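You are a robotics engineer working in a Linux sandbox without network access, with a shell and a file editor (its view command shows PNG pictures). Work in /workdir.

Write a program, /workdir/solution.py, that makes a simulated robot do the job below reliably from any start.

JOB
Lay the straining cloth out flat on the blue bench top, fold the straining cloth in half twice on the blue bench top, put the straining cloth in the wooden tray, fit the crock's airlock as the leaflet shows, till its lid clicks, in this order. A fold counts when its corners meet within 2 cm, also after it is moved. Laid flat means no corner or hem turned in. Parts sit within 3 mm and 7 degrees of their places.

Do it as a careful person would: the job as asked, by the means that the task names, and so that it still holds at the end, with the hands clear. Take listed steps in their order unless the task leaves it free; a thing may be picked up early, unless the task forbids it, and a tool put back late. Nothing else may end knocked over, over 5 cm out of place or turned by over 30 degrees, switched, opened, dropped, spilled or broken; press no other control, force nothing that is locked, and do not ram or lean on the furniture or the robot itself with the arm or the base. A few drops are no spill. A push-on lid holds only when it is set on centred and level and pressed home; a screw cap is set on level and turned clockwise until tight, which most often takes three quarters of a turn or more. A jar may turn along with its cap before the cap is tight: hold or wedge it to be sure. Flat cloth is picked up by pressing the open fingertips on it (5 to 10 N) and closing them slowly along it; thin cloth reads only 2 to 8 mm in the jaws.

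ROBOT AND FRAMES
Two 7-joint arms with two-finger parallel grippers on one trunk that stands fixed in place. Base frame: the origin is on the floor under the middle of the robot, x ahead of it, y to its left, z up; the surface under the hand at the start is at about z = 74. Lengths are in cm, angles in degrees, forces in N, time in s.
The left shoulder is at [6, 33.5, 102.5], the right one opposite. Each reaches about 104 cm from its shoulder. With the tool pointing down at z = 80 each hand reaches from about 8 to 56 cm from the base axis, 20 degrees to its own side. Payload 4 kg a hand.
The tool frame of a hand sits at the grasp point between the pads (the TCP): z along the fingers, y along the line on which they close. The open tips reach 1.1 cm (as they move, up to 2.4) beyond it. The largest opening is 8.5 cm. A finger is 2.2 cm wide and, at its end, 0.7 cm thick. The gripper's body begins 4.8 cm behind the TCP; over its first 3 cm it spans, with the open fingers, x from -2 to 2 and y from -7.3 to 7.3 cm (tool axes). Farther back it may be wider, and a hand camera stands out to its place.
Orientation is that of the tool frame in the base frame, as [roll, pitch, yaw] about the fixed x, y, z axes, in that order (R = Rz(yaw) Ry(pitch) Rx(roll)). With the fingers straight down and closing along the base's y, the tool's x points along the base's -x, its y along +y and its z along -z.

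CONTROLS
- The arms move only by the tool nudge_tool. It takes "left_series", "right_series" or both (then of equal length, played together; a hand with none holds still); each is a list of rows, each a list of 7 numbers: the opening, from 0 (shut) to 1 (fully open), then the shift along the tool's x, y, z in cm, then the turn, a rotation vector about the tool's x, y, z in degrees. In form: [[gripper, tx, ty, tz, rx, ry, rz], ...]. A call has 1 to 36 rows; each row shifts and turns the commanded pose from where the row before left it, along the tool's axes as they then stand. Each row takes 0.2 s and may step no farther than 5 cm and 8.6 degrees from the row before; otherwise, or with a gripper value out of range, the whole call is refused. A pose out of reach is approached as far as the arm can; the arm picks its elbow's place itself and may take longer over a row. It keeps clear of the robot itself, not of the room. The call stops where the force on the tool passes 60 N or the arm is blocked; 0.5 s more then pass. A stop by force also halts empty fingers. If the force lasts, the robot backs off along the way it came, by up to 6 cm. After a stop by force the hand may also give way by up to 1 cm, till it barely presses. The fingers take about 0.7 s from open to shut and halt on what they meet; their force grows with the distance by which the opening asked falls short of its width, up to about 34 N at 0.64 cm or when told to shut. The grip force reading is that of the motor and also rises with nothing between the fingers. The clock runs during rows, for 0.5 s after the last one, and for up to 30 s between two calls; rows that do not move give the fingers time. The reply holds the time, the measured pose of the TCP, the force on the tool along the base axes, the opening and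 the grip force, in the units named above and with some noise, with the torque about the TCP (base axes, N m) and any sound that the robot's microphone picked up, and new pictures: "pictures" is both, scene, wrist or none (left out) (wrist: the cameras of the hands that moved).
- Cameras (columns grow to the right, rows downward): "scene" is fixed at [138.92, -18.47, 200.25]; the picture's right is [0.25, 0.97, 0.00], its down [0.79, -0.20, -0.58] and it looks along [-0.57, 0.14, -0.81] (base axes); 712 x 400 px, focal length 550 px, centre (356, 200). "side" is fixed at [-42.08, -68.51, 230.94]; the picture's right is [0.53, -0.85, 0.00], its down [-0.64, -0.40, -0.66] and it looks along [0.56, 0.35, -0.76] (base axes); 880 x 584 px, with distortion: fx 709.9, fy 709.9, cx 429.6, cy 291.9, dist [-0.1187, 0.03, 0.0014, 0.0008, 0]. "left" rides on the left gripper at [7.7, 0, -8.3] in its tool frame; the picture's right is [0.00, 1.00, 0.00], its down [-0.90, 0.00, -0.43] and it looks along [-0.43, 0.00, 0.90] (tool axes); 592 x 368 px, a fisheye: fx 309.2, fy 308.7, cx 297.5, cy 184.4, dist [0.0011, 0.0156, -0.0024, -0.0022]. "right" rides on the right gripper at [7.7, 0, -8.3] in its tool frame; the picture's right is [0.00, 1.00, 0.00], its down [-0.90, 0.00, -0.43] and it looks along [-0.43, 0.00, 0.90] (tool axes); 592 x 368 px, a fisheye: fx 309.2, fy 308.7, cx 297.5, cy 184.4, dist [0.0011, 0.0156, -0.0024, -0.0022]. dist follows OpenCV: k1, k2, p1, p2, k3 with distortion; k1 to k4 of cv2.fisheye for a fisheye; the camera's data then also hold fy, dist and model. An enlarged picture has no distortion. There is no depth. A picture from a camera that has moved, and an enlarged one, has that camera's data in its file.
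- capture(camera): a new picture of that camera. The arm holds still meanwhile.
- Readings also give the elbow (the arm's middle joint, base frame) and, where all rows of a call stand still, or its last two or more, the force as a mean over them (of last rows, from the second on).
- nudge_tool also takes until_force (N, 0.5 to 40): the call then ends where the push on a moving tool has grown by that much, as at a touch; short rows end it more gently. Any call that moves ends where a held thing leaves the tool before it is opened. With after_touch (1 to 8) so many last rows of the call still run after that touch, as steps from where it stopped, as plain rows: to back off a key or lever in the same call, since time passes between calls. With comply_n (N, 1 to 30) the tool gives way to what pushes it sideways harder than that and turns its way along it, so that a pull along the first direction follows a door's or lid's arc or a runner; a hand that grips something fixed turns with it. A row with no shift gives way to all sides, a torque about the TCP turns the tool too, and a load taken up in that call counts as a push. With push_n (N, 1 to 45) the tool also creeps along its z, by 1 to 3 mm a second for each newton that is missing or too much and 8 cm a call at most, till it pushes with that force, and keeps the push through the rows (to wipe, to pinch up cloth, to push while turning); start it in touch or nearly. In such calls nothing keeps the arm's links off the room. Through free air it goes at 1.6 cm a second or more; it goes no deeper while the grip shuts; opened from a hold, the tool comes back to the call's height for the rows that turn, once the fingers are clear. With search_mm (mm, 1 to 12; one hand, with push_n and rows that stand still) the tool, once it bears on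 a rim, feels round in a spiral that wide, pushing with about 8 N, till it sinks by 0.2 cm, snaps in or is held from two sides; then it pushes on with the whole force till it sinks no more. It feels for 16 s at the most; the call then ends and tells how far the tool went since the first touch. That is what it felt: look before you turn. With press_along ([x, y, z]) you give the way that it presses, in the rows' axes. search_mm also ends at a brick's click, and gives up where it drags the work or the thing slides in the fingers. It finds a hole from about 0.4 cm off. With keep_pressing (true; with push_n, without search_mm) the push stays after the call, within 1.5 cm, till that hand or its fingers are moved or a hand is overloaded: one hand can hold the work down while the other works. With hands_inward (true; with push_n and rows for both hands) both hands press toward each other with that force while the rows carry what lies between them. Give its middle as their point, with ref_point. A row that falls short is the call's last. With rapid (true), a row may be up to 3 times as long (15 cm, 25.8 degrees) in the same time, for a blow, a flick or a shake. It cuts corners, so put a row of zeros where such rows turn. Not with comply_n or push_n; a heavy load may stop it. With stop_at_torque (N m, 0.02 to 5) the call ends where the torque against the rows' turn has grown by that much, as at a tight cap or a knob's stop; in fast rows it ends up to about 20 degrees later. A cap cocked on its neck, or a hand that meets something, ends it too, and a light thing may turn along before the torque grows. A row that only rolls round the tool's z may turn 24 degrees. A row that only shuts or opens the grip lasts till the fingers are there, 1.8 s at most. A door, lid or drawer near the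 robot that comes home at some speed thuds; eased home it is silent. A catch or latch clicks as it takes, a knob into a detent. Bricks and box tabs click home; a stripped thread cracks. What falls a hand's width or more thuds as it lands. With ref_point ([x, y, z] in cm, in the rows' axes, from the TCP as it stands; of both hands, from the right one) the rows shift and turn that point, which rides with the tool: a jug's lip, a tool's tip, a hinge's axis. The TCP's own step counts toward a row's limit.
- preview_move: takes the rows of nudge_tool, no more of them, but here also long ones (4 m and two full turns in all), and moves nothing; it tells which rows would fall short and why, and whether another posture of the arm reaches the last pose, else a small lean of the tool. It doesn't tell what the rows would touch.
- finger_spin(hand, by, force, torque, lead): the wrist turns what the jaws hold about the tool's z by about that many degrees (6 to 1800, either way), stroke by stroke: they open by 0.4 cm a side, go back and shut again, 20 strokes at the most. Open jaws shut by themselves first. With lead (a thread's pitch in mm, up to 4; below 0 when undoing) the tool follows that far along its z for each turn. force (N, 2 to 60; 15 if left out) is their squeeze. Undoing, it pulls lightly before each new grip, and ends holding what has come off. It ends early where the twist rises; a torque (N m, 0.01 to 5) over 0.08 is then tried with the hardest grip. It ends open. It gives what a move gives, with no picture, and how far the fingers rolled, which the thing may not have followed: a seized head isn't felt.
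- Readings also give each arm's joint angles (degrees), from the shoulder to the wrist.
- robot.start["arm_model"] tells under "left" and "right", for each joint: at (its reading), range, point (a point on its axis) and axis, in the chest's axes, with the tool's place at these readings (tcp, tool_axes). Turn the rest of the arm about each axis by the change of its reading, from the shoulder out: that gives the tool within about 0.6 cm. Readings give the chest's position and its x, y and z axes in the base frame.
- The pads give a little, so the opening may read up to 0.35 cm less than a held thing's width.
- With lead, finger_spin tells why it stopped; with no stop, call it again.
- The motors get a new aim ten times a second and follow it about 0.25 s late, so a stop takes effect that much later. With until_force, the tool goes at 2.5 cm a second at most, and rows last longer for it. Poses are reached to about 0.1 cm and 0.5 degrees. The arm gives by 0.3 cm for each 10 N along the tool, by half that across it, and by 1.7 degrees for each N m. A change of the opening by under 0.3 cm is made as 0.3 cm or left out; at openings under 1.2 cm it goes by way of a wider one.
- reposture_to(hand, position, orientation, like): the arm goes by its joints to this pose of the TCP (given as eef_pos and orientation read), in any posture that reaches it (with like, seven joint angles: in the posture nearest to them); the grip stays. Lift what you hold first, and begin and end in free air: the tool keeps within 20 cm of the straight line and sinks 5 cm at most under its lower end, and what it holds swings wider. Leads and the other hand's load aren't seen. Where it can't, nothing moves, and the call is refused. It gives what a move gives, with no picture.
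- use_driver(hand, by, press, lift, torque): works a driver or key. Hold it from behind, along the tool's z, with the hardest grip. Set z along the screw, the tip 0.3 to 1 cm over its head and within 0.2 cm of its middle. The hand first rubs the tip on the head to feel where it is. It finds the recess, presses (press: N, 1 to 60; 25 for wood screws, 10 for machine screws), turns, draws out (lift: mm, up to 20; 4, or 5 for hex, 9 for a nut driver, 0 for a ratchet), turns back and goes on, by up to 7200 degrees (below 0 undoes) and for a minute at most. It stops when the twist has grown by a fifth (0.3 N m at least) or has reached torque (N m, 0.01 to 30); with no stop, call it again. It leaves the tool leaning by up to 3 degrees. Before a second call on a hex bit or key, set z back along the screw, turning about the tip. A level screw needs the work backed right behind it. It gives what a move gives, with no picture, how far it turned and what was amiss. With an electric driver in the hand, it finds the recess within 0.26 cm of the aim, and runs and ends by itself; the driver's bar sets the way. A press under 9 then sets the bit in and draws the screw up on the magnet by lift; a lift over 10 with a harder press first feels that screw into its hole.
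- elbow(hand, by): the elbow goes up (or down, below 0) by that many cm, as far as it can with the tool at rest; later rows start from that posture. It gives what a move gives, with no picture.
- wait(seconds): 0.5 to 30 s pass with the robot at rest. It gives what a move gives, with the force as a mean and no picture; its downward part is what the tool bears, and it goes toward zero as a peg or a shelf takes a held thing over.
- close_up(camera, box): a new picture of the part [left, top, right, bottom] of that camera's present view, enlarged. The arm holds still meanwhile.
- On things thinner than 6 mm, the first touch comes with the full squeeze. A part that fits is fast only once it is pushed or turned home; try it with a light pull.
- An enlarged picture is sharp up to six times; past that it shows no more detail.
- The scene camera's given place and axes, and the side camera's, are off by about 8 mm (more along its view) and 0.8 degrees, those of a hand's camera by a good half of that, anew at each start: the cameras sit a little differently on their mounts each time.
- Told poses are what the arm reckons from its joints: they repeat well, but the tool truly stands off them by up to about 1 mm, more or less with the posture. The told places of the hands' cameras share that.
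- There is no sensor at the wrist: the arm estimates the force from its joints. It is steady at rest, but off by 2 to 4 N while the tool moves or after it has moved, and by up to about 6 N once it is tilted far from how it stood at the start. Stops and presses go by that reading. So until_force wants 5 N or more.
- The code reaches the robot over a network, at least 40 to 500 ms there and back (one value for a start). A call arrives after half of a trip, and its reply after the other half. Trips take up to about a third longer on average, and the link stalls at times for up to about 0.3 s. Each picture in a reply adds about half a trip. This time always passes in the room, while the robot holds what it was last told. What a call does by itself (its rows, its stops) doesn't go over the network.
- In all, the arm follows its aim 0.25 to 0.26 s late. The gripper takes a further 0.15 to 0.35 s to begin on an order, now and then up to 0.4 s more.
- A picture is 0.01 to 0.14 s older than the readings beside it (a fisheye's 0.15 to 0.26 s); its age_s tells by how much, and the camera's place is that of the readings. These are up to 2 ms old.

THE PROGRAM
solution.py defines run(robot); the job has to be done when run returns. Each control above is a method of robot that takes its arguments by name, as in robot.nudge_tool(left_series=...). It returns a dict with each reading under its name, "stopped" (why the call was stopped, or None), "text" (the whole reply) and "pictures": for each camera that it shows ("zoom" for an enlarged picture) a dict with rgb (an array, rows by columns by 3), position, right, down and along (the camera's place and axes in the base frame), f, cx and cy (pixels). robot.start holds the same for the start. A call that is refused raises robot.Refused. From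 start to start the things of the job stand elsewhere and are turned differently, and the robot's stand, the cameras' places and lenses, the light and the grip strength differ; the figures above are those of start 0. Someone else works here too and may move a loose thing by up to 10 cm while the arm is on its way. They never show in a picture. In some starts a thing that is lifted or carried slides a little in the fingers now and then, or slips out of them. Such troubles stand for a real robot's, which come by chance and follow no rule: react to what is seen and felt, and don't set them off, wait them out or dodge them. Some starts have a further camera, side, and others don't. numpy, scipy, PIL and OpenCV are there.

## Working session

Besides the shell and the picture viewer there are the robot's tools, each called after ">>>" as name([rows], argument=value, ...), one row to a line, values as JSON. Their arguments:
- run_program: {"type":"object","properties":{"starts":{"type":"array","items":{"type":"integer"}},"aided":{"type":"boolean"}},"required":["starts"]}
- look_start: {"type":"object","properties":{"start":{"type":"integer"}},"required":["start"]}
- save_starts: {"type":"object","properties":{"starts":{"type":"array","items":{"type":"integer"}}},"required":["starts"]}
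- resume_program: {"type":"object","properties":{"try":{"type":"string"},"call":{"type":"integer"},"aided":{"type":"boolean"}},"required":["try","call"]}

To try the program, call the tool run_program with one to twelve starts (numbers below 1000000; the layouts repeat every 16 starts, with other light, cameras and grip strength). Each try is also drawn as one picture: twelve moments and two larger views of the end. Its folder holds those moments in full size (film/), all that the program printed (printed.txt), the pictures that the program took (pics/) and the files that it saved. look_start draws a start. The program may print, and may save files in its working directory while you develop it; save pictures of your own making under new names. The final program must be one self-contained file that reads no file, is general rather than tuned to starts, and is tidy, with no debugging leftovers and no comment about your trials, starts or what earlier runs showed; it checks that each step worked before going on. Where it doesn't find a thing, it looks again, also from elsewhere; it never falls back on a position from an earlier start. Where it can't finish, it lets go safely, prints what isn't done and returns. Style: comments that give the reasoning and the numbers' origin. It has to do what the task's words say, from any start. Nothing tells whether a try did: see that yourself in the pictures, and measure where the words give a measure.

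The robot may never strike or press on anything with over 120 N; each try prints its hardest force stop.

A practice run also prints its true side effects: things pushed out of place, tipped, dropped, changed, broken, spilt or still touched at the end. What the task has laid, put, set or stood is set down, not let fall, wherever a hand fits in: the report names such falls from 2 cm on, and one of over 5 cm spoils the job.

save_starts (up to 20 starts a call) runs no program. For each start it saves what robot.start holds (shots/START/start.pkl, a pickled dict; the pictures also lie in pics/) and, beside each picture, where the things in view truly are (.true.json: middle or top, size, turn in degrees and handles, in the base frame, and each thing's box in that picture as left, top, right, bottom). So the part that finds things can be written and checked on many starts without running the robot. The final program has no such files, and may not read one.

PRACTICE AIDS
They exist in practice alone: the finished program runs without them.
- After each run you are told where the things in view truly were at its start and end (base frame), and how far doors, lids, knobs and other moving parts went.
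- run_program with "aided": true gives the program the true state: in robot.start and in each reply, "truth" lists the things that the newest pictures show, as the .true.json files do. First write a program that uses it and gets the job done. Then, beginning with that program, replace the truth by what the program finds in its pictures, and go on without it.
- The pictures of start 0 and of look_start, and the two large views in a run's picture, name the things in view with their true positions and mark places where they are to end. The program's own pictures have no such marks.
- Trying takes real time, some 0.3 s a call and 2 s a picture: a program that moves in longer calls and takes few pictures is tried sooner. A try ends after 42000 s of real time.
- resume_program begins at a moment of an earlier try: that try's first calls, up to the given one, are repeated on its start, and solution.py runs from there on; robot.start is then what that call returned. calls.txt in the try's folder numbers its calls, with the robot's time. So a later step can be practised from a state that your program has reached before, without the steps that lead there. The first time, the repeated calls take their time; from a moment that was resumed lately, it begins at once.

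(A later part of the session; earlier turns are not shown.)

```bash
cd /workdir; cat src/a_geom.py src/b_arms.py
```

```text
"""Lay the straining cloth flat, fold it twice, put it in the tray, then fit the crock's airlock.

Everything is found with the two hand cameras. Lengths are in cm, angles in degrees, forces in N, all in the
base frame. "Near" and "far" are as the robot sees them.
"""
import math
from collections import namedtuple

import cv2
import numpy as np
from scipy import ndimage as ndi
from scipy.cluster.hierarchy import fcluster, linkage
from scipy.optimize import least_squares, minimize
from scipy.spatial.transform import Rotation as Rot

HANDS = ('left', 'right')
SIDE = {'left': 1, 'right': -1}
AHEAD, LEFT, UP = np.eye(3)

# From the robot's description.
TOP = 74.0                              # the bench top
OPEN = 8.5                              # largest opening
TIP = 2.4                               # shut fingertips beyond the tool point
FINGER_HALF, FINGER_THICK = 1.1, 0.7
CAMERA = np.array([7.7, 0, -8.3])       # hand camera in the tool frame
CAMERA_TILT = 25.5                      # its axis against the fingers
# From the arm model: the wrist lies 31 cm behind the tool point, and the elbow's range keeps it between 24 and
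# 73.5 cm from the shoulder. A few cm are kept in hand at either end.
WRIST, NEAREST, FARTHEST = 31.0, 29.0, 69.0


class Trouble(Exception):
    """A step did not do what it should."""


# ------------------------------------------------------------------------------------------------ geometry

def unit(v):
    v = np.asarray(v, float)
    return v / (np.linalg.norm(v) + 1e-9)


def distance(a, b):
    return np.linalg.norm(np.asarray(a) - np.asarray(b), axis=-1)


def heading(angle):
    return np.array([math.cos(math.radians(angle)), math.sin(math.radians(angle))])


def angle_of(v):
    return math.degrees(math.atan2(v[1], v[0]))


def wrap(angle, period=360):
    return (angle + period / 2) % period - period / 2


def across(v):
    """v turned a quarter to the left."""
    return np.array([-v[1], v[0]])


def turned(axis, angle):
    return Rot.from_rotvec(unit(axis) * angle, degrees=True).as_matrix()


def spun(points, angle):
    return np.asarray(points) @ turned(UP, angle)[:2, :2].T


def angle_between(R0, R1):
    return math.degrees(Rot.from_matrix(R0.T @ R1).magnitude())


def grid(reach, step):
    """Offsets that fill a square."""
    line = np.arange(-reach, reach + step / 2, step)
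    return np.stack(np.meshgrid(line, line), -1).reshape(-1, 2)


# ---------------------------------------------------------------------------------------------- hand poses

# A waypoint: tool point, tool axes, opening and least number of rows. None keeps what there is.
Way = namedtuple('Way', 'p R gap rows', defaults=(None, None, None, 1))


def shoulder(hand):
    return np.array([6, 33.5 * SIDE[hand], 102.5])


def downward(azimuth=0.0, lean=0.0):
    """Fingers down, the camera toward the azimuth, and the fingers leaning that way too."""
    return turned(UP, azimuth) @ turned(LEFT, -lean) @ np.diag([1.0, -1, -1])


def sideways(hand, dip, roll=0.0, toe=0.0):
    """Fingers toward the other hand, dip below level and toe toward the far side.

    At roll 0 the pads face up and down and the camera is on the far side; rolling to -180 takes it round
    underneath, the way that the edge of a cloth turns as it is folded away from the robot.
    """
    s = SIDE[hand]
    return turned(UP, s * toe) @ turned(AHEAD, s * (dip - 90)) @ downward(-s * roll)


def swing_and_roll(hand, R):
    """R as a swing of the fingers from straight down and a roll about them, which follows the last joint."""
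    axis = np.cross(-UP, R[:, 2])
    swing = unit(axis) * math.degrees(math.atan2(np.linalg.norm(axis), -R[2, 2]))
    azimuth = angle_of(Rot.from_rotvec(-swing, degrees=True).apply(R[:, 0]))
    return np.r_[swing, wrap(-SIDE[hand] * azimuth + 22) - 22]


def from_swing_and_roll(hand, turn):
    return Rot.from_rotvec(turn[:3], degrees=True).as_matrix() @ downward(-SIDE[hand] * turn[3])


def tip_length(gap):
    """The fingers move on a linkage: 2.4 cm beyond the tool point when shut, 1.1 when open."""
    return np.interp(gap, [0, 2.6, 4.24, 6.45, OPEN], [TIP, 2.38, 2.22, 1.79, 1.09])


def tip_at(tip, R, gap=None, rows=1):
    """The waypoint at which the fingers, when shut, end at tip."""
    return Way(np.asarray(tip, float) - TIP * R[:, 2], R, gap, rows)


def above(xy, height, R, gap=0.0):
    """The waypoint with the middle of the fingertips over xy and their lowest edge so high over the bench."""
    lowest = FINGER_HALF * abs(R[2, 0]) + (gap / 2 + FINGER_THICK) * abs(R[2, 1])
    return Way(np.r_[xy, TOP + height + lowest] - tip_length(gap) * R[:, 2], R, gap)


def touching(xy, height, R, gap=0.0):
    """As above, but with that end of leaning fingertips over xy which touches first."""
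    return above(xy + R[:2, 0] * FINGER_HALF * np.clip(R[2, 0] / 0.1, -1, 1), height, R, gap)


def strain(hand, way):
    """By how many cm the arm would have to stretch or fold too far."""
    span = distance(way.p - WRIST * way.R[:, 2], shoulder(hand))
    return max(0.0, span - FARTHEST, NEAREST - span)


def within_reach(hand, tip, R, axis=None):
    """R, leaned away from or toward the shoulder as little as it takes to reach tip."""
    if axis is None:
        axis = np.cross(UP, np.asarray(tip) - shoulder(hand))
    leaned = (turned(axis, lean) @ R for lean in sorted(range(-56, 31, 2), key=abs))
    return min(leaned, key=lambda Q: strain(hand, tip_at(tip, Q)))


def hand_balls(way):
    """Centres and radii of balls that cover fingers, linkage, body, wrist and cameras."""
    gap = way.gap or 0.0
    tip = tip_length(gap)
    finger = [(gap / 2 + 0.3, tip - 0.8, 1.1), (gap / 2 + 0.6, tip - 2.5, 1.3), (gap / 2 + 1.3, tip - 4.5, 1.7),
              (3.6 + gap * 0.2, -5.0, 2.0), (3.6 + gap * 0.2, -7.0, 2.1)]
    balls = np.array([(0, s * y, z, r) for s in (1, -1) for y, z, r in finger]
                     + [(0, 0, -9, 4.0), (0, 0, -13, 4.5), (0, 0, -18, 4.7), (0, 0, -24, 4.7), (0, 0, -30, 5.0),
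                        (8.2, 0, -9.0, 2.6), (5.5, 2.5, -15.5, 2.6), (5.5, -2.5, -15.5, 2.6)])
    return way.p + balls[:, :3] @ way.R.T, balls[:, 3]


def clearance(way, posts):
    """Least gap between a hand and upright cylinders (x, y, radius, top)."""
    centres, radii = hand_balls(way)
    least = 99.0
    for x, y, radius, top in posts:
        beside, over = distance(centres[:, :2], (x, y)) - radius, centres[:, 2] - top
        gaps = np.where((beside > 0) & (over > 0), np.hypot(beside, over), np.maximum(beside, over))
        least = min(least, (gaps - radii).min())
    return least


def hands_apart(one, other):
    (a, ra), (b, rb) = hand_balls(one), hand_balls(other)
    return (distance(a[:, None], b[None]) - ra[:, None] - rb[None]).min()


# -------------------------------------------------------------------------------------------------- motion

class Arms:
    """Turns waypoints in the base frame into the rows of nudge_tool, and keeps track of what was commanded."""

    # Above the crock and out of the other hand's way, with the upper arm leaning forward: where it stands
    # upright, the shoulder's joints line up and swing.
    REST = {hand: Way(np.array([49.0, 31 * SIDE[hand], 102]), downward(), OPEN) for hand in HANDS}

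    def __init__(self, robot):
        self.robot, self.last = robot, robot.start
        self.opening = {hand: min(OPEN, self.gap(hand)) for hand in HANDS}
        self.p, self.R, self.turn = {}, {}, {}
        for hand in HANDS:
            self.aim_from(hand, *self.pose(hand), roll=self.joints(hand)[6])

    def pose(self, hand):
        R = Rot.from_euler('xyz', self.last[hand + '_orientation'], degrees=True).as_matrix()
        return np.array(self.last[hand + '_eef_pos'], float), R

    def joints(self, hand):
        return np.array(self.last[hand + '_joint angles'], float)

    def gap(self, hand):
        return self.last[hand + '_finger_gap']

    def tip(self, hand):
        return self.p[hand] + TIP * self.R[hand][:, 2]

    def aim_from(self, hand, p, R, roll=None):
        """Take p and R as the commanded pose, with the roll that is nearest to the one so far."""
        turn = swing_and_roll(hand, R)
        roll = self.turn[hand][3] if roll is None else roll
        turn[3] = roll + wrap(turn[3] - roll)
        self.p[hand], self.R[hand], self.turn[hand] = p, R, turn

    def shifted(self, hand, by, gap=None, rows=1):
        return Way(self.p[hand] + by, None, gap, rows)

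    def raised(self, hand, z):
        return self.shifted(hand, UP * max(0.0, z - self.p[hand][2]))

    def rows_to(self, ways, step):
        """Rows that take each hand straight to its waypoint, all hands arriving together."""
        ends, count = {}, 1
        for hand, way in ways.items():
            p = self.p[hand] if way.p is None else way.p
            turn = self.turn[hand] if way.R is None else swing_and_roll(hand, way.R)
            angle = distance(turn, self.turn[hand])     # never less than the true angle; a row may turn 8.6
            count = max(count, way.rows, math.ceil(distance(p, self.p[hand]) / step), math.ceil(angle / 8.3))
            ends[hand] = (self.p[hand], p, self.turn[hand], turn)
        rows = {hand: [] for hand in ways}
        for hand, (p0, p1, turn0, turn1) in ends.items():
            if ways[hand].gap is not None:
                self.opening[hand] = float(np.clip(ways[hand].gap, 0, OPEN))
            for k in np.arange(1, count + 1) / count:
                R = from_swing_and_roll(hand, turn0 + (turn1 - turn0) * k)
                rotation = Rot.from_matrix(self.R[hand].T @ R).as_rotvec(degrees=True)
                row = np.r_[self.opening[hand] / OPEN, self.R[hand].T @ (p1 - p0) / count, rotation]
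                rows[hand].append(row.tolist())
                self.R[hand] = R
            self.p[hand], self.turn[hand] = p1, turn1
        return rows

    def play(self, plan, step=4.8, **options):
        """Play a list of waypoints for each hand. Returns why the call was stopped, if it was."""
        rows = {hand: [] for hand in plan}
        for ways in zip(*plan.values()):
            for hand, more in self.rows_to(dict(zip(plan, ways)), step).items():
                rows[hand] += more
        count = len(next(iter(rows.values())))
        size = math.ceil(count / math.ceil(count / 36))
        for first in range(0, count, size):
            series = {hand + '_series': rows[hand][first:first + size] for hand in plan}
            self.last = self.robot.nudge_tool(**series, **options)
            if self.last['stopped']:
                break
        if self.last['stopped'] or 'push_n' in options:
            for hand in plan:
                p, R = self.pose(hand)
                # Along the tool the arm gives 0.3 cm for 10 N, and the pads a little more.
                give = 0.04 * (R[:, 2] @ self.last[hand + '_contact_force']) if 'push_n' in options else 0.0
                steady = angle_between(R, self.R[hand]) < 3
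                self.aim_from(hand, p - give * R[:, 2], self.R[hand] if steady else R,
                              roll=None if steady else self.joints(hand)[6] - 40)
        return self.last['stopped']

    def go(self, plan, step=4.8, within=0.6):
        """A move through free air, checked against the readings and corrected."""
        stopped = self.play(plan, step)
        aims = {hand: Way(self.p[hand], self.R[hand]) for hand in plan}
        for attempt in range(4):
            if stopped:
                raise Trouble('a move was stopped: ' + stopped[:80])
            errors = {hand: max(distance(self.pose(hand)[0], aim.p),
                                angle_between(self.pose(hand)[1], aim.R) * within / 1.5)
                      for hand, aim in aims.items()}
            off = [hand for hand in plan if errors[hand] > within]
            if not off:
                return
            if attempt == 3:
                break
            if attempt:                                 # the first time, the arm may just be late
                for hand in off:
                    self.aim_from(hand, *self.pose(hand))
            stopped = self.play({hand: [aims[hand]] for hand in off}, min(step, 3))
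        for hand in off:
            self.aim_from(hand, *self.pose(hand))
        if max(errors.values()) > 1.5:
            raise Trouble('the %s hand did not get where it should' % off[0])

    def straighten(self, hand):
        """If shoulder or wrist have wandered into another posture, go back to elbow up and wrist bent down."""
        q = self.joints(hand)
        if q[1] > 0 and q[5] > 0 and abs(q[2]) < 50 and abs(q[4]) < 80:
            return
        rest = self.REST[hand]
        orientation = Rot.from_matrix(rest.R).as_euler('xyz', degrees=True)
        try:
            self.last = self.robot.reposture_to(hand=hand, position=rest.p.tolist(), orientation=orientation.tolist(),
                                                like=[0, 20, 0, 85, 0, 75, 0])
        except self.robot.Refused:
            return
        self.aim_from(hand, *self.pose(hand), roll=0)

    def rest(self, hands=HANDS):
        self.play({hand: [self.raised(hand, 98), self.REST[hand]] for hand in hands})
        for hand in hands:
            self.straighten(hand)
        self.go({hand: [self.REST[hand]] for hand in hands})

    def squeeze(self, hands):
        """On thin cloth the fingers often halt with a weak grip; easing them and shutting again gives the full one."""
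        for _ in range(3):
            weak = [hand for hand in hands if self.last[hand + '_gripper_force'] < 18]
            if weak:
                self.play({hand: [Way(gap=max(0.33, self.gap(hand) + 0.08), rows=3), Way(gap=0, rows=3)]
                           for hand in weak})
```

```bash
cd /workdir; cat src/c_see.py
```

```text
# ------------------------------------------------------------------------------------------------- cameras

class Picture:
    """A picture with its camera, which is moved by the mount's error (shift and turn in the tool frame)."""

    def __init__(self, data, tool=np.eye(3), error=np.zeros(6)):
        self.data, self.rgb = data, data['rgb']
        self.position = np.asarray(data['position']) + tool @ error[:3]
        axes = np.c_[data['right'], data['down'], data['along']]
        self.axes = Rot.from_rotvec(tool @ error[3:], degrees=True).as_matrix() @ axes

    def project(self, points):
        x, y, z = np.moveaxis((np.asarray(points) - self.position) @ self.axes, -1, 0)
        data = self.data
        if data.get('model') == 'fisheye':
            radius = np.hypot(x, y) + 1e-9
            angle = np.arctan2(radius, z)
            scale = angle * (1 + sum(k * angle ** (2 * n + 2) for n, k in enumerate(data['dist']))) / radius
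        else:
            scale = 1 / np.maximum(z, 1e-3)
        return np.stack([data['cx'] + data['f'] * x * scale, data['cy'] + data.get('fy', data['f']) * y * scale], -1)

    def on_level(self, points, z):
        """Where points seem to lie if they are taken to be at the height z."""
        rays = np.asarray(points) - self.position
        return self.position[:2] + rays[..., :2] * (z - self.position[2]) / rays[..., 2:]


def sample(image, rows, columns):
    return ndi.map_coordinates(image, [rows, columns], order=1, mode='nearest')


def mount_error(data, p, R):
    """The error of a hand camera's told place, from where the pads of the open fingers show in its picture.

    Work is done close to the fingers, and there this leaves less than 1 mm.
    """
    # Outline of a pad in the tool frame: outer front edge, tip, inner edge of the tip, inner back edge. The
    # tip's front corner is rounded, so the outline runs a quarter of a cm inside the pad's full width.
    corners = np.array([(0.84, 5.11, 0.35), (0.84, 5.11, 1.05), (0.84, 4.26, 1.05), (-1.1, 4.26, 1.05),
                        (-1.1, 4.26, -2.5)])
    points, ahead = [], []
    for s in (1, -1):
        for a, b, count in zip(corners * (1, s, 1), corners[1:] * (1, s, 1), (4, 6, 12, 16)):
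            points += [a + (b - a) * k for k in np.linspace(0.2, 0.8, count)]
            ahead += [unit(b - a) * 0.05 * s] * count
    points = p + np.array(points) @ R.T
    told = Picture(data)
    along = told.project(points + np.array(ahead) @ R.T) - told.project(points)
    outward = np.c_[-along[:, 1], along[:, 0]] / np.linalg.norm(along, axis=1)[:, None]
    light = cv2.GaussianBlur(data['rgb'].max(2).astype(np.float32) + 15, (0, 0), 0.8)

    def brightening(image, pixels, width):
        outer, inner = pixels + outward * width, pixels - outward * width
        return sample(image, outer[..., 1], outer[..., 0]) - sample(image, inner[..., 1], inner[..., 0])

    # A coarse search over shifts of three times the stated error, then a fit to the edges themselves.
    best, error = -1, None
    for depth in np.arange(-1.6, 1.61, 0.2):
        shifts = np.c_[grid(1.3, 0.07), np.full(len(grid(1.3, 0.07)), depth)] @ told.axes.T
        scores = np.clip(brightening(np.log(light), told.project(points - shifts[:, None]), 2.5), -0.3, 0.4).mean(1)
        if scores.max() > best:
            best, error = scores.max(), np.r_[R.T @ shifts[scores.argmax()], 0, 0, 0]
    for reach in (4, 3):
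        pixels = Picture(data, R, error).project(points)
        steps = np.arange(-reach, reach + 0.01, 0.1)
        rise = brightening(light, pixels + steps[:, None, None] * outward, 0.7)
        edges, clear = pixels + steps[rise.argmax(0), None] * outward, rise.max(0) > 8

        def misfit(e):
            off = ((Picture(data, R, e).project(points) - edges) * outward).sum(1)
            return np.r_[off * clear, e / 0.33]         # the mounts are good to about 0.33 cm and degrees an axis

        error = least_squares(misfit, error, loss='soft_l1').x
    return error


def disk(radius):
    return cv2.getStructuringElement(cv2.MORPH_ELLIPSE, (2 * round(radius) + 1,) * 2)


def largest(mask):
    labels, count = ndi.label(mask)
    return labels == np.bincount(labels[mask]).argmax() if count else mask


class Plan:
    """A picture seen from straight above, as if everything in it lay at the height z."""

    def __init__(self, picture, centre, half, z=TOP, density=10):
        self.picture, self.z, self.density = picture, z, density
        self.origin = np.asarray(centre[:2], float) - half
        rows, columns = (np.ones(2) * half * 2 * density).astype(int)
        self.points = self.place(np.stack(np.mgrid[:rows, :columns], -1))
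        pixels = picture.project(np.dstack([self.points, np.full((rows, columns), z)])).astype(np.float32)
        self.rgb = cv2.remap(picture.rgb, pixels[..., 0], pixels[..., 1], cv2.INTER_LINEAR,
                             borderMode=cv2.BORDER_REPLICATE)
        self.seen = ((pixels > 1) & (pixels < np.array(picture.rgb.shape[1::-1]) - 2)).all(2)
        # Colours are log ratios, which shade doesn't change, and the bench's blue takes out the camera's cast:
        # against white it has 0.28 more blue and 0.18 more green than red.
        light = np.log(cv2.GaussianBlur(self.rgb.astype(np.float32), (0, 0), 0.8) + 3)
        ratios = light[..., :1] - light[..., [2, 1]]
        blue = (ratios[..., 0] < -0.12) & self.seen
        cast = np.median(ratios[blue], 0) + (0.28, 0.18) if blue.mean() > 0.05 else (0, 0)
        self.warm, self.red = np.moveaxis(ratios - cast, -1, 0)
        self.hue, self.strength = np.degrees(np.arctan2(self.red, self.warm)), np.hypot(self.red, self.warm)
        self.light = light.max(2) - (np.median(light.max(2)[blue]) if blue.any() else light.mean())

    def place(self, cells):
        return self.origin + np.asarray(cells) / self.density

    def at(self, layer, points):
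        cells = (np.asarray(points) - self.origin) * self.density
        return sample(layer.astype(np.float32), cells[..., 0], cells[..., 1])

    def coloured(self, hues, least):
        return (self.hue > hues[0]) & (self.hue < hues[1]) & (self.strength > least) & self.seen

    def bench(self):
        return (self.warm < -0.08) & (self.red > -0.42) & (self.light > -0.8) & self.seen

    def morph(self, mask, operation, radius):
        return cv2.morphologyEx(mask.astype(np.uint8), operation, disk(radius * self.density)) > 0

    def rim(self, mask):
        contours = cv2.findContours(mask.astype(np.uint8), cv2.RETR_EXTERNAL, cv2.CHAIN_APPROX_NONE)[0]
        return self.place(max(contours, key=len)[:, 0, ::-1])

    def hidden_by(self, posts):
        """What upright cylinders (x, y, radius, top) cover in this view."""
        mask = np.zeros(self.seen.shape, np.uint8)
        for x, y, radius, top in posts:
            rings = [np.r_[(x, y) + radius * heading(a), z] for a in range(0, 360, 30) for z in (TOP, top)]
            cells = (self.picture.on_level(rings, self.z) - self.origin) * self.density
            cv2.fillConvexPoly(mask, cv2.convexHull(cells[:, ::-1].round().astype(np.int32)), 1)
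        return mask > 0


class Eyes:
    """The two hand cameras."""

    def __init__(self, arms):
        self.arms = arms
        self.error = {hand: np.zeros(6) for hand in HANDS}
        self.plain = {hand: [] for hand in HANDS}       # whole pictures with the fingers wide open

    def viewpoint(self, hand, position, azimuth=0.0, lean=CAMERA_TILT):
        """The waypoint that puts the camera at position, or as near to it as the arm reaches."""
        R = downward(azimuth, lean)
        p = np.asarray(position, float) - R @ CAMERA
        inward = unit((shoulder(hand) - p + WRIST * R[:, 2]) * (1, 1, 0))
        return min((Way(p + inward * k, R, OPEN) for k in range(25)), key=lambda way: strain(hand, way))

    def corrected(self, hand, data, R=None):
        return Picture(data, self.arms.pose(hand)[1] if R is None else R, self.error[hand])

    def whole(self, hand):
        self.arms.last = self.arms.robot.capture(camera=hand)
        data = self.arms.last['pictures'][hand]
        if self.arms.gap(hand) > OPEN - 0.1:
            self.plain[hand].append((data, *self.arms.pose(hand)))
        return self.corrected(hand, data)

    def calibrate(self, hand):
        """The fingers stay put from picture to picture while the background changes, so the mean shows them best."""
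        data, p, R = self.plain[hand][-1]
        mean = np.mean([each['rgb'] for each, _, _ in self.plain[hand]], 0)
        self.error[hand] = mount_error(dict(data, rgb=mean), p, R)

    def enlarged(self, hand, centre, half):
        """An enlarged picture of the level square around centre."""
        p, R = self.arms.pose(hand)
        data, p0, R0 = self.plain[hand][0]
        view = Picture(data, R0, self.error[hand])      # an earlier view, and the square moved as the hand was since
        square = np.asarray(centre) + np.c_[grid(half, half), np.zeros(9)]
        pixels = view.project(p0 + (square - p) @ R @ R0.T)
        size = np.array(data['rgb'].shape[1::-1])
        low = np.clip(pixels.min(0), 0, size - 40)
        box = np.r_[low, np.clip(pixels.max(0), low + 40, size)].astype(int)
        self.arms.last = self.arms.robot.close_up(camera=hand, box=box.tolist())
        return self.corrected(hand, self.arms.last['pictures']['zoom'])
```

```bash
cd /workdir; cat dev/base.py dev/lib2.py dev/sheet.py
```

```text
import math, pickle
import numpy as np
import cv2
from scipy.spatial.transform import Rotation as Rot
H2=('left','right')
def rot_of(rpy):
    return Rot.from_euler('xyz', rpy, degrees=True).as_matrix()
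def down(yaw=0.0, tilt=0.0):
    return (Rot.from_euler('z', yaw, degrees=True) * Rot.from_euler('y', 180 - tilt, degrees=True)).as_matrix()
def tip_len(gap):
    return float(np.interp(gap,[0,2.6,4.24,6.45,8.53],[2.4,2.38,2.22,1.79,1.09]))
LOG=open('log.txt','w')
def log(*a):
    print(*a,file=LOG); LOG.flush()
class Bot:
    def __init__(s, robot):
        s.r = robot; s.last = robot.start
        s.g = {h: min(1, s.last[h + '_finger_gap'] / 8.5) for h in H2}
        for h in H2:
            if s.g[h]<0.1: s.g[h]=0
        s.cmd = {h: s.pose(h) for h in H2}
    def pose(s, h):
        return np.array(s.last[h + '_eef_pos'], float), rot_of(s.last[h + '_orientation'])
    def path(s, plan, step=4.0, turn=7.0, **kw):
        """plan: hand -> list of waypoints (p,R,g[,n]); same count per hand"""
        rows = {h: [] for h in plan}
        for k in range(len(next(iter(plan.values())))):
            n = 1
            for h, w in plan.items():
                p0, R0 = s.cmd[h]; w=w[k]
                p = p0 if w[0] is None else np.array(w[0], float); R = R0 if w[1] is None else w[1]
                a = np.degrees(Rot.from_matrix(R0.T @ R).magnitude())
                n = max(n, math.ceil(np.linalg.norm(p - p0) / step), math.ceil(a / turn), w[3] if len(w)>3 else 1)
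            for h, w in plan.items():
                p0, R0 = s.cmd[h]; w=w[k]
                p = p0 if w[0] is None else np.array(w[0], float); R = R0 if w[1] is None else w[1]
                g = s.g[h] if w[2] is None else w[2]
                rv = Rot.from_matrix(R0.T @ R).as_rotvec() / n; Rc = R0
                for i in range(n):
                    rows[h].append([float(g), *map(float, Rc.T @ (p - p0) / n), *map(float, np.degrees(rv))])
                    Rc = Rc @ Rot.from_rotvec(rv).as_matrix()
                s.cmd[h] = (p, R); s.g[h] = g
        n = len(next(iter(rows.values())))
        pics = kw.pop('pictures', None)
        for i in range(0, n, 36):
            k2 = dict(kw)
            if pics and i + 36 >= n: k2['pictures'] = pics
            s.last = s.r.nudge_tool(**{h + '_series': r[i:i + 36] for h, r in rows.items()}, **k2)
            s.elb=max(getattr(s,'elb',0),s.last['left_elbow'][1])
            if s.last['stopped'] or 'out of reach' in s.last['text']: break
        if s.last['stopped'] or 'push_n' in kw:
            for h in plan:
                p, R = s.pose(h)
                f = np.array(s.last[h + '_contact_force'])
                s.cmd[h] = (p - 0.04 * R[:, 2] * (f @ R[:, 2]), s.cmd[h][1] if 'push_n' in kw or 'until_force' in kw else R)
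        return s.last
    def go(s, plan, tol=0.6, **kw):
        """free-air move, checked and corrected"""
        want={}
        for h,w in plan.items():
            p,R=s.cmd[h]
            for q in w:
                p=p if q[0] is None else np.array(q[0],float); R=R if q[1] is None else q[1]
            want[h]=(p,R)
        s.path(plan,**kw)
        for k in range(3):
            off={}
            for h,(p,R) in want.items():
                pm,Rm=s.pose(h); e=np.linalg.norm(pm-p); a=np.degrees(Rot.from_matrix(Rm.T@R).magnitude())
                if e>tol or a>1.5: off[h]=(e,a); s.cmd[h]=(pm,Rm)
            if not off: return True
            log('OFF',k,{h:np.round(v,2).tolist() for h,v in off.items()},s.last['stopped'],[l[:260] for l in s.last['text'].split('\n') if 'reach' in l],[s.last[h+'_joint angles'] for h in off])
            if k==2 or s.last['stopped']: return False
            if k==1 and max(v[0] for v in off.values())>1.5:
                for h in off:
                    p,R=want[h]; azi=ang(p-31*R[:,2]-shoulder(h))
                    if s.g[h]==0 and s.last[h+'_finger_gap']>0.06: continue
                    try:
                        s.last=s.r.reposture_to(hand=h,position=p.tolist(),orientation=Rot.from_matrix(R).as_euler('xyz',degrees=True).tolist(),like=[-SIDE[h]*azi,30,0,80,0,70,SIDE[h]*wrap(azi-az_of(R))]); s.cmd[h]=(p,R); log('REPOSTURE',s.last[h+'_joint angles'])
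                    except s.r.Refused as e: log('REFUSED',str(e)[:200])
            s.path({h:[(*want[h],None)] for h in off})
    def move(s, h, p, R=None, g=None, **kw):
        return s.path({h: [(p, R, g)]}, **kw)
def truth(rep):
    return {t['name'] + ('_top' if 'top' in t else ''): t for t in rep['truth']}
def st(b, tag='', hs=H2):
    r = b.last
    for h in hs:
        log(tag, h[0], 't', r['time'], r[h + '_eef_pos'], [round(x) for x in r[h + '_orientation']], 'F', r[h + '_contact_force'], 'gap', r[h + '_finger_gap'], r[h + '_gripper_force'], (r['stopped'] or '')[:60])
def cloth(rep):
    for t in rep.get('truth', []):
        if 'cloth' in t['name']:
            return t
def cl(b, tag=''):
    for cam in ('side','scene','right'):
        if cam not in b.r.start['pictures'] and cam=='side': continue
        c=cloth(b.r.capture(camera=cam))
        if c:
            log(tag, c['own_corners'], 'top', c['top_z'], 'open', c['lies_open']); return np.array(c['own_corners'])
def project(pic, P):
    P = np.atleast_2d(P) - pic['position']
    x, y, z = P @ pic['right'], P @ pic['down'], P @ pic['along']
    if pic.get('model') == 'fisheye':
        r = np.hypot(x, y) + 1e-9; t = np.arctan2(r, z); k = pic['dist']
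        s = t * (1 + k[0]*t**2 + k[1]*t**4 + k[2]*t**6 + k[3]*t**8) / r
        return np.c_[pic['cx'] + pic['f']*x*s, pic['cy'] + pic['fy']*y*s]
    return np.c_[pic['cx'] + pic['f']*x/z, pic['cy'] + pic['f']*y/z]
def hand_pic(b, h):
    p, R = b.pose(h); q = dict(f=309.2,fy=308.7,cx=297.5,cy=184.4,dist=[0,0.0156,0,0],model='fisheye')
    q['position'] = p + R @ [7.7,0,-8.3]; q['right'] = R @ [0,1,0]; q['down'] = R @ [-0.903,0,-0.43]; q['along'] = R @ [-0.43,0,0.903]
    return q
def zoom_at(b, h, P, half):
    q = hand_pic(b, h); u, v = project(q, P)[0]
    s = half / np.linalg.norm(np.array(P) - q['position']) * q['f']
    H, W = 368,592
    box = [int(max(0,u-s)), int(max(0,v-s)), int(min(W,u+s)), int(min(H,v+s))]
    return b.r.close_up(camera=h, box=box)
def tcp_for(xy, R, gap, z):
    """TCP such that the lowest tip edge is at (xy,z)"""
    tip = R[:,2]*tip_len(gap)
    lean = R[2,0]
    low = -R[:,0]*1.1*np.clip(lean/0.1,-1,1)
    return np.array([xy[0],xy[1],z]) - tip - low
def pinch(b, spots, gap=3.4, push=7, steps=(0.75,0.5,0.25,0), z0=82):
    """spots: hand->(xy,R)"""
    g=gap/8.5
    b.path({h:[(tcp_for(xy,R,gap,z0),R,g),(tcp_for(xy,R,gap,74.6),R,g)] for h,(xy,R) in spots.items()}, step=3)
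    b.path({h:[(None,None,g,6)] for h in spots}, push_n=push, press_along=[float(x) for x in next(iter(spots.values()))[1].T@[0,0,-1]]); st(b,'push',spots)
    b.path({h:[(None,None,g*k) for k in steps]+[(None,None,0,2)] for h in spots}, push_n=push, press_along=[float(x) for x in next(iter(spots.values()))[1].T@[0,0,-1]]); st(b,'shut',spots)
def ortho(pic, x0, x1, y0, y1, z=74.1, ppc=10):
    xs=np.arange(x0,x1,1/ppc); ys=np.arange(y0,y1,1/ppc)
    X,Y=np.meshgrid(xs,ys,indexing='ij')
    uv=project(pic,np.c_[X.ravel(),Y.ravel(),np.full(X.size,z)]).reshape(*X.shape,2).astype(np.float32)
    return cv2.remap(pic['rgb'],uv[...,0],uv[...,1],cv2.INTER_LINEAR,borderMode=cv2.BORDER_CONSTANT)
from scipy import ndimage as ndi
SIDE={'left':1,'right':-1}
CW,CL=34.4,38.5
def unit(v): 
    v=np.array(v,float); return v/np.linalg.norm(v)
def dirv(a): return np.array([math.cos(math.radians(a)),math.sin(math.radians(a))])
def ang(v): return math.degrees(math.atan2(v[1],v[0]))
def wrap(a): return (a+180)%360-180
def arm_state(h,p,R):
    S=np.array([6,33.5*SIDE[h],102.5]); W=p-30.95*R[:,2]; d=np.linalg.norm(W-S); u=(W-S)/d
    dd=min(d,73.4); a=(42.08**2-31.43**2+dd*dd)/(2*dd)
    up=unit(np.array([0,0,1.])-u*u[2]); E=S+u*a+up*math.sqrt(max(0,42.08**2-a*a))
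    f=unit(W-E); q6=math.degrees(math.acos(np.clip(f@R[:,2],-1,1)))
    ax=np.cross(f,R[:,2]); phi=math.degrees(math.atan2(np.cross(R[:,1],ax)@R[:,2],R[:,1]@ax))
    return d,q6,(phi*SIDE[h])%360
def hand_balls(gap):
    t=tip_len(gap); o=[]
    for s in (1,-1):
        o+=[(0,s*(gap/2+0.3),t-0.8,1.1),(0,s*(gap/2+0.6),t-2.5,1.3),(0,s*(gap/2+1.3),t-4.5,1.7),(0,s*(3.6+gap*0.2),-5.0,2.0),(0,s*(3.6+gap*0.2),-7,2.1)]
    o+=[(0,0,-9,4.0),(0,0,-13,4.5),(0,0,-18,4.7),(0,0,-24,4.7),(0,0,-30,5),(8.2,0,-9.5,3.0),(5.5,2.5,-15.5,3),(5.5,-2.5,-15.5,3)]
    return np.array(o)
def clearance(p,R,gap,obst):
    B=hand_balls(gap); P=p+B[:,:3]@R.T; c=99
    for (x,y,r,top) in obst:
        dh=np.hypot(P[:,0]-x,P[:,1]-y)-r; dv=P[:,2]-top
        d=np.where((dh>0)&(dv>0),np.hypot(dh,dv),np.maximum(dh,dv))-B[:,3]
        c=min(c,d.min())
    return c
def reach_tilt(h,xy,z,yaw,t0=0,lim=69):
    for t in range(t0,60,2):
        R=down(yaw,t)
        if arm_state(h,tcp_for(xy,R,0,z),R)[0]<lim: return t
    return 60
def chroma(im):
    f=cv2.GaussianBlur(im.astype(np.float32),(0,0),1.0)+3
    return np.log(f[...,2]/f[...,0]),np.log(f[...,1]/f[...,0]),f
class Map:
    def __init__(s,pic,c,half,z=74.2,ppc=10):
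        s.o=np.array([c[0]-half,c[1]-half]); s.ppc=ppc
        s.im=ortho(pic,s.o[0],s.o[0]+2*half,s.o[1],s.o[1]+2*half,z,ppc)
    def xy(s,ij): return s.o+np.asarray(ij)/s.ppc
    def ij(s,xy): return (np.asarray(xy)-s.o)*s.ppc
    def at(s,m,xy):
        ij=s.ij(xy); return ndi.map_coordinates(m.astype(np.float32),[ij[...,0],ij[...,1]],order=0)
def disk(r): return cv2.getStructuringElement(cv2.MORPH_ELLIPSE,(2*r+1,2*r+1))
def cloth_mask(M,c,edge):
    br,gr,f=chroma(M.im)
    valid=M.im.max(2)>0; valid[:max(0,int(M.ij([edge+0.5,0])[0]))]=0
    red=(gr<-0.35)&(br-gr>-0.3)&valid&(f.max(2)>60)
    red=cv2.morphologyEx(red.astype(np.uint8),cv2.MORPH_OPEN,disk(1))>0
    near=(cv2.dilate(red.astype(np.uint8),disk(10))>0)&(gr>-0.2)&valid
    cb=np.median(br[near]); cg=np.median(gr[near]); bb=np.percentile(br[valid],75); D=bb-cb
    cream=(br<cb+0.3*D)&(gr>cg-0.13)&(gr<cg+0.12)&(f.max(2)>70)&valid
    sure=cv2.morphologyEx((red|cream).astype(np.uint8),cv2.MORPH_CLOSE,disk(3))
    core,n=ndi.label(cv2.erode(ndi.binary_fill_holes(sure).astype(np.uint8),disk(10)))
    k=np.bincount(core[(core>0)&near]).argmax()
    zone=cv2.dilate((core==k).astype(np.uint8),disk(24))>0
    mk=np.zeros(br.shape,np.int32)
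    other=(br>cb+0.55*D)|~valid|~zone|(cv2.erode(((gr<cg-0.17)&~red).astype(np.uint8),disk(4))>0)
    mk[other]=1; mk[(cv2.erode(sure,disk(1))>0)&zone]=2
    mk=cv2.watershed(np.ascontiguousarray(M.im),mk)
    m=cv2.morphologyEx((mk==2).astype(np.uint8),cv2.MORPH_OPEN,disk(2))
    lab,n=ndi.label(m); m=ndi.binary_fill_holes(lab==np.bincount(lab[(core==k)&(lab>0)]).argmax())
    return m,red&(cv2.erode(m.astype(np.uint8),disk(1))>0)
def hem_ends(M,m,red):
    from scipy.cluster.hierarchy import linkage,fcluster
    P=M.xy(np.argwhere(red[::2,::2])*2); Z=linkage(P,'single')
    lab=fcluster(Z,max(4.5,Z[-1,2]-0.01),'distance'); best=None
    for k in set(lab):
        Q=P[lab==k]; D=np.linalg.norm(Q[:,None]-Q[None],axis=2); i,j=np.unravel_index(D.argmax(),D.shape)
        if best is None or D[i,j]>best[0]:
            e=[]
            for q in (i,j):
                a=Q[D[q]<2.5].mean(0); bq=Q[D[q]<6].mean(0); u=unit(a-bq+1e-3*(Q[q]-Q.mean(0))); e.append((a-0.3*u,u))
            best=(D[i,j],e)
    return sorted(best[1],key=lambda p:-p[0][1])
def pinch_site(h,M,m,tip,gap,obst):
    """nearest place to tip where both fingertips rest on cloth"""
    tip,out=tip
    gx=np.arange(-6,6.01,0.3); C=tip+np.stack(np.meshgrid(gx,gx),-1).reshape(-1,2)
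    best=None
    for yaw in np.arange(-30,121,15)*SIDE[h]:
        u=dirv(yaw); v=dirv(yaw+90)
        foot=np.array([a*u+s*(gap/2+0.6)*v for s in(1,-1) for a in(-0.7,0,0.7)]+[k*v for k in(-1,0,1)])
        ok=M.at(m,C[:,None]+foot[None]).min(1)>0
        if not ok.any(): continue
        d=np.linalg.norm(C-tip,axis=1)+99*~ok; c=C[d.argmin()]
        for tilt in (0,10,20,30):
            R=down(yaw,tilt); p=tcp_for(c,R,gap,74); dd,q6,phi=arm_state(h,p,R)
            cost=d.min()+1.5*abs(v@out)+0.02*tilt+0.004*abs(yaw)+3*max(0,dd-69)+0.3*max(0,10-phi)+9*(phi>250)+0.1*max(0,20-q6)+2*max(0,1.5-clearance(p,R,gap,obst))
            cost+=0.3*max(0,-SIDE[h]*(-R[1,2])*25-2)
            if best is None or cost<best[0]: best=(cost,c,yaw,tilt)
    return best
def pinch2(b,spots,gap,push=7,z0=82,anchor=None,nst=3):
    """spots: hand->(xy,R); anchor: hand->unit xy vector toward the finger that stays"""
    g=gap/8.5
    b.path({h:[(tcp_for(xy,R,gap,z0),R,g),(tcp_for(xy,R,gap,74.4),R,g)] for h,(xy,R) in spots.items()}, step=3)
    pa=[float(x) for x in unit(np.mean([R.T@[0,0,-1] for _,R in spots.values()],0))]
    plan={}
    for h in spots:
        p=b.cmd[h][0].copy(); w=[(None,None,g,5)]
        for k in range(nst):
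            if anchor: p=p+np.r_[anchor[h],0]*gap/2/nst; w.append((p,None,None))
            w.append((None,None,g*(1-(k+1)/nst)))
        plan[h]=w+[(None,None,0,1)]
    b.path(plan,push_n=push,press_along=pa); st(b,'shut',spots)
    for h,(xy,R) in spots.items():
        b.cmd[h]=(b.cmd[h][0],R)
def tipxy(b,h):
    p,R=b.cmd[h]; return (p+R[:,2]*2.4)[:2]
def tcp_mid(xy,R,z):
    """TCP such that the middle of the shut tips is over xy and lowest edge at z"""
    p=np.r_[xy,z]-R[:,2]*2.4; p[2]+=1.1*abs(R[2,0]); return p
CROCKS=[(62.9,17.5),(70.9,22.9),(74.3,15.8),(71.4,21.3),(73.3,20.7),(69.8,44.1),(63.5,31.7),(70.5,38.8),(66,16.4),(73.4,18.1),(72.6,26.8),(69.7,7.4),(72.3,18.3),(67.6,15.7),(68.7,12.4),(64.2,12.6)]
def hems(M,m,red):
    """the two stripes, longest first: (length, [(end, along, toward hem, corner)] left end first)"""
    from scipy.cluster.hierarchy import linkage,fcluster
    P=M.xy(np.argwhere(red[::2,::2])*2); Z=linkage(P,'single')
    lab=fcluster(Z,max(4.5,Z[-1,2]-0.01),'distance'); res=[]
    rim=M.xy(max(cv2.findContours(m.astype(np.uint8),cv2.RETR_EXTERNAL,cv2.CHAIN_APPROX_NONE)[0],key=len)[:,0,::-1]); mid=M.xy(np.argwhere(m).mean(0))
    for k in set(lab):
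        Q=P[lab==k]
        if len(Q)<15: continue
        D=np.linalg.norm(Q[:,None]-Q[None],axis=2); i,j=np.unravel_index(D.argmax(),D.shape); e=[]
        for q in (i,j):
            near=Q[D[q]<7]; u=np.linalg.svd(near-near.mean(0))[2][0]; u=u*np.sign(u@(Q[q]-near.mean(0))+1e-6)
            s=(near-Q[q])@u; a=near[s>s.max()-1.5].mean(0); a=a+u*((near-a)@u).max()
            n=np.array([-u[1],u[0]]); n=n*np.sign(n@(Q.mean(0)-mid)+1e-6)
            c=rim[np.linalg.norm(rim-a-2*n,axis=1)<max(5.5,np.linalg.norm(rim-a-2*n,axis=1).min()+0.5)]
            e.append((a,u,n,c[((c-a)@(u+n)).argmax()]))
        res.append((D[i,j],sorted(e,key=lambda p:-p[0][1])))
    return sorted(res,key=lambda r:-r[0])
def blemish(e):
    """how far a corner is from where a clean one lies: 3.9 cm beyond the middle of the stripes' end"""
    a,u,n,c=e; return np.linalg.norm(c-a-3.9*n)
```

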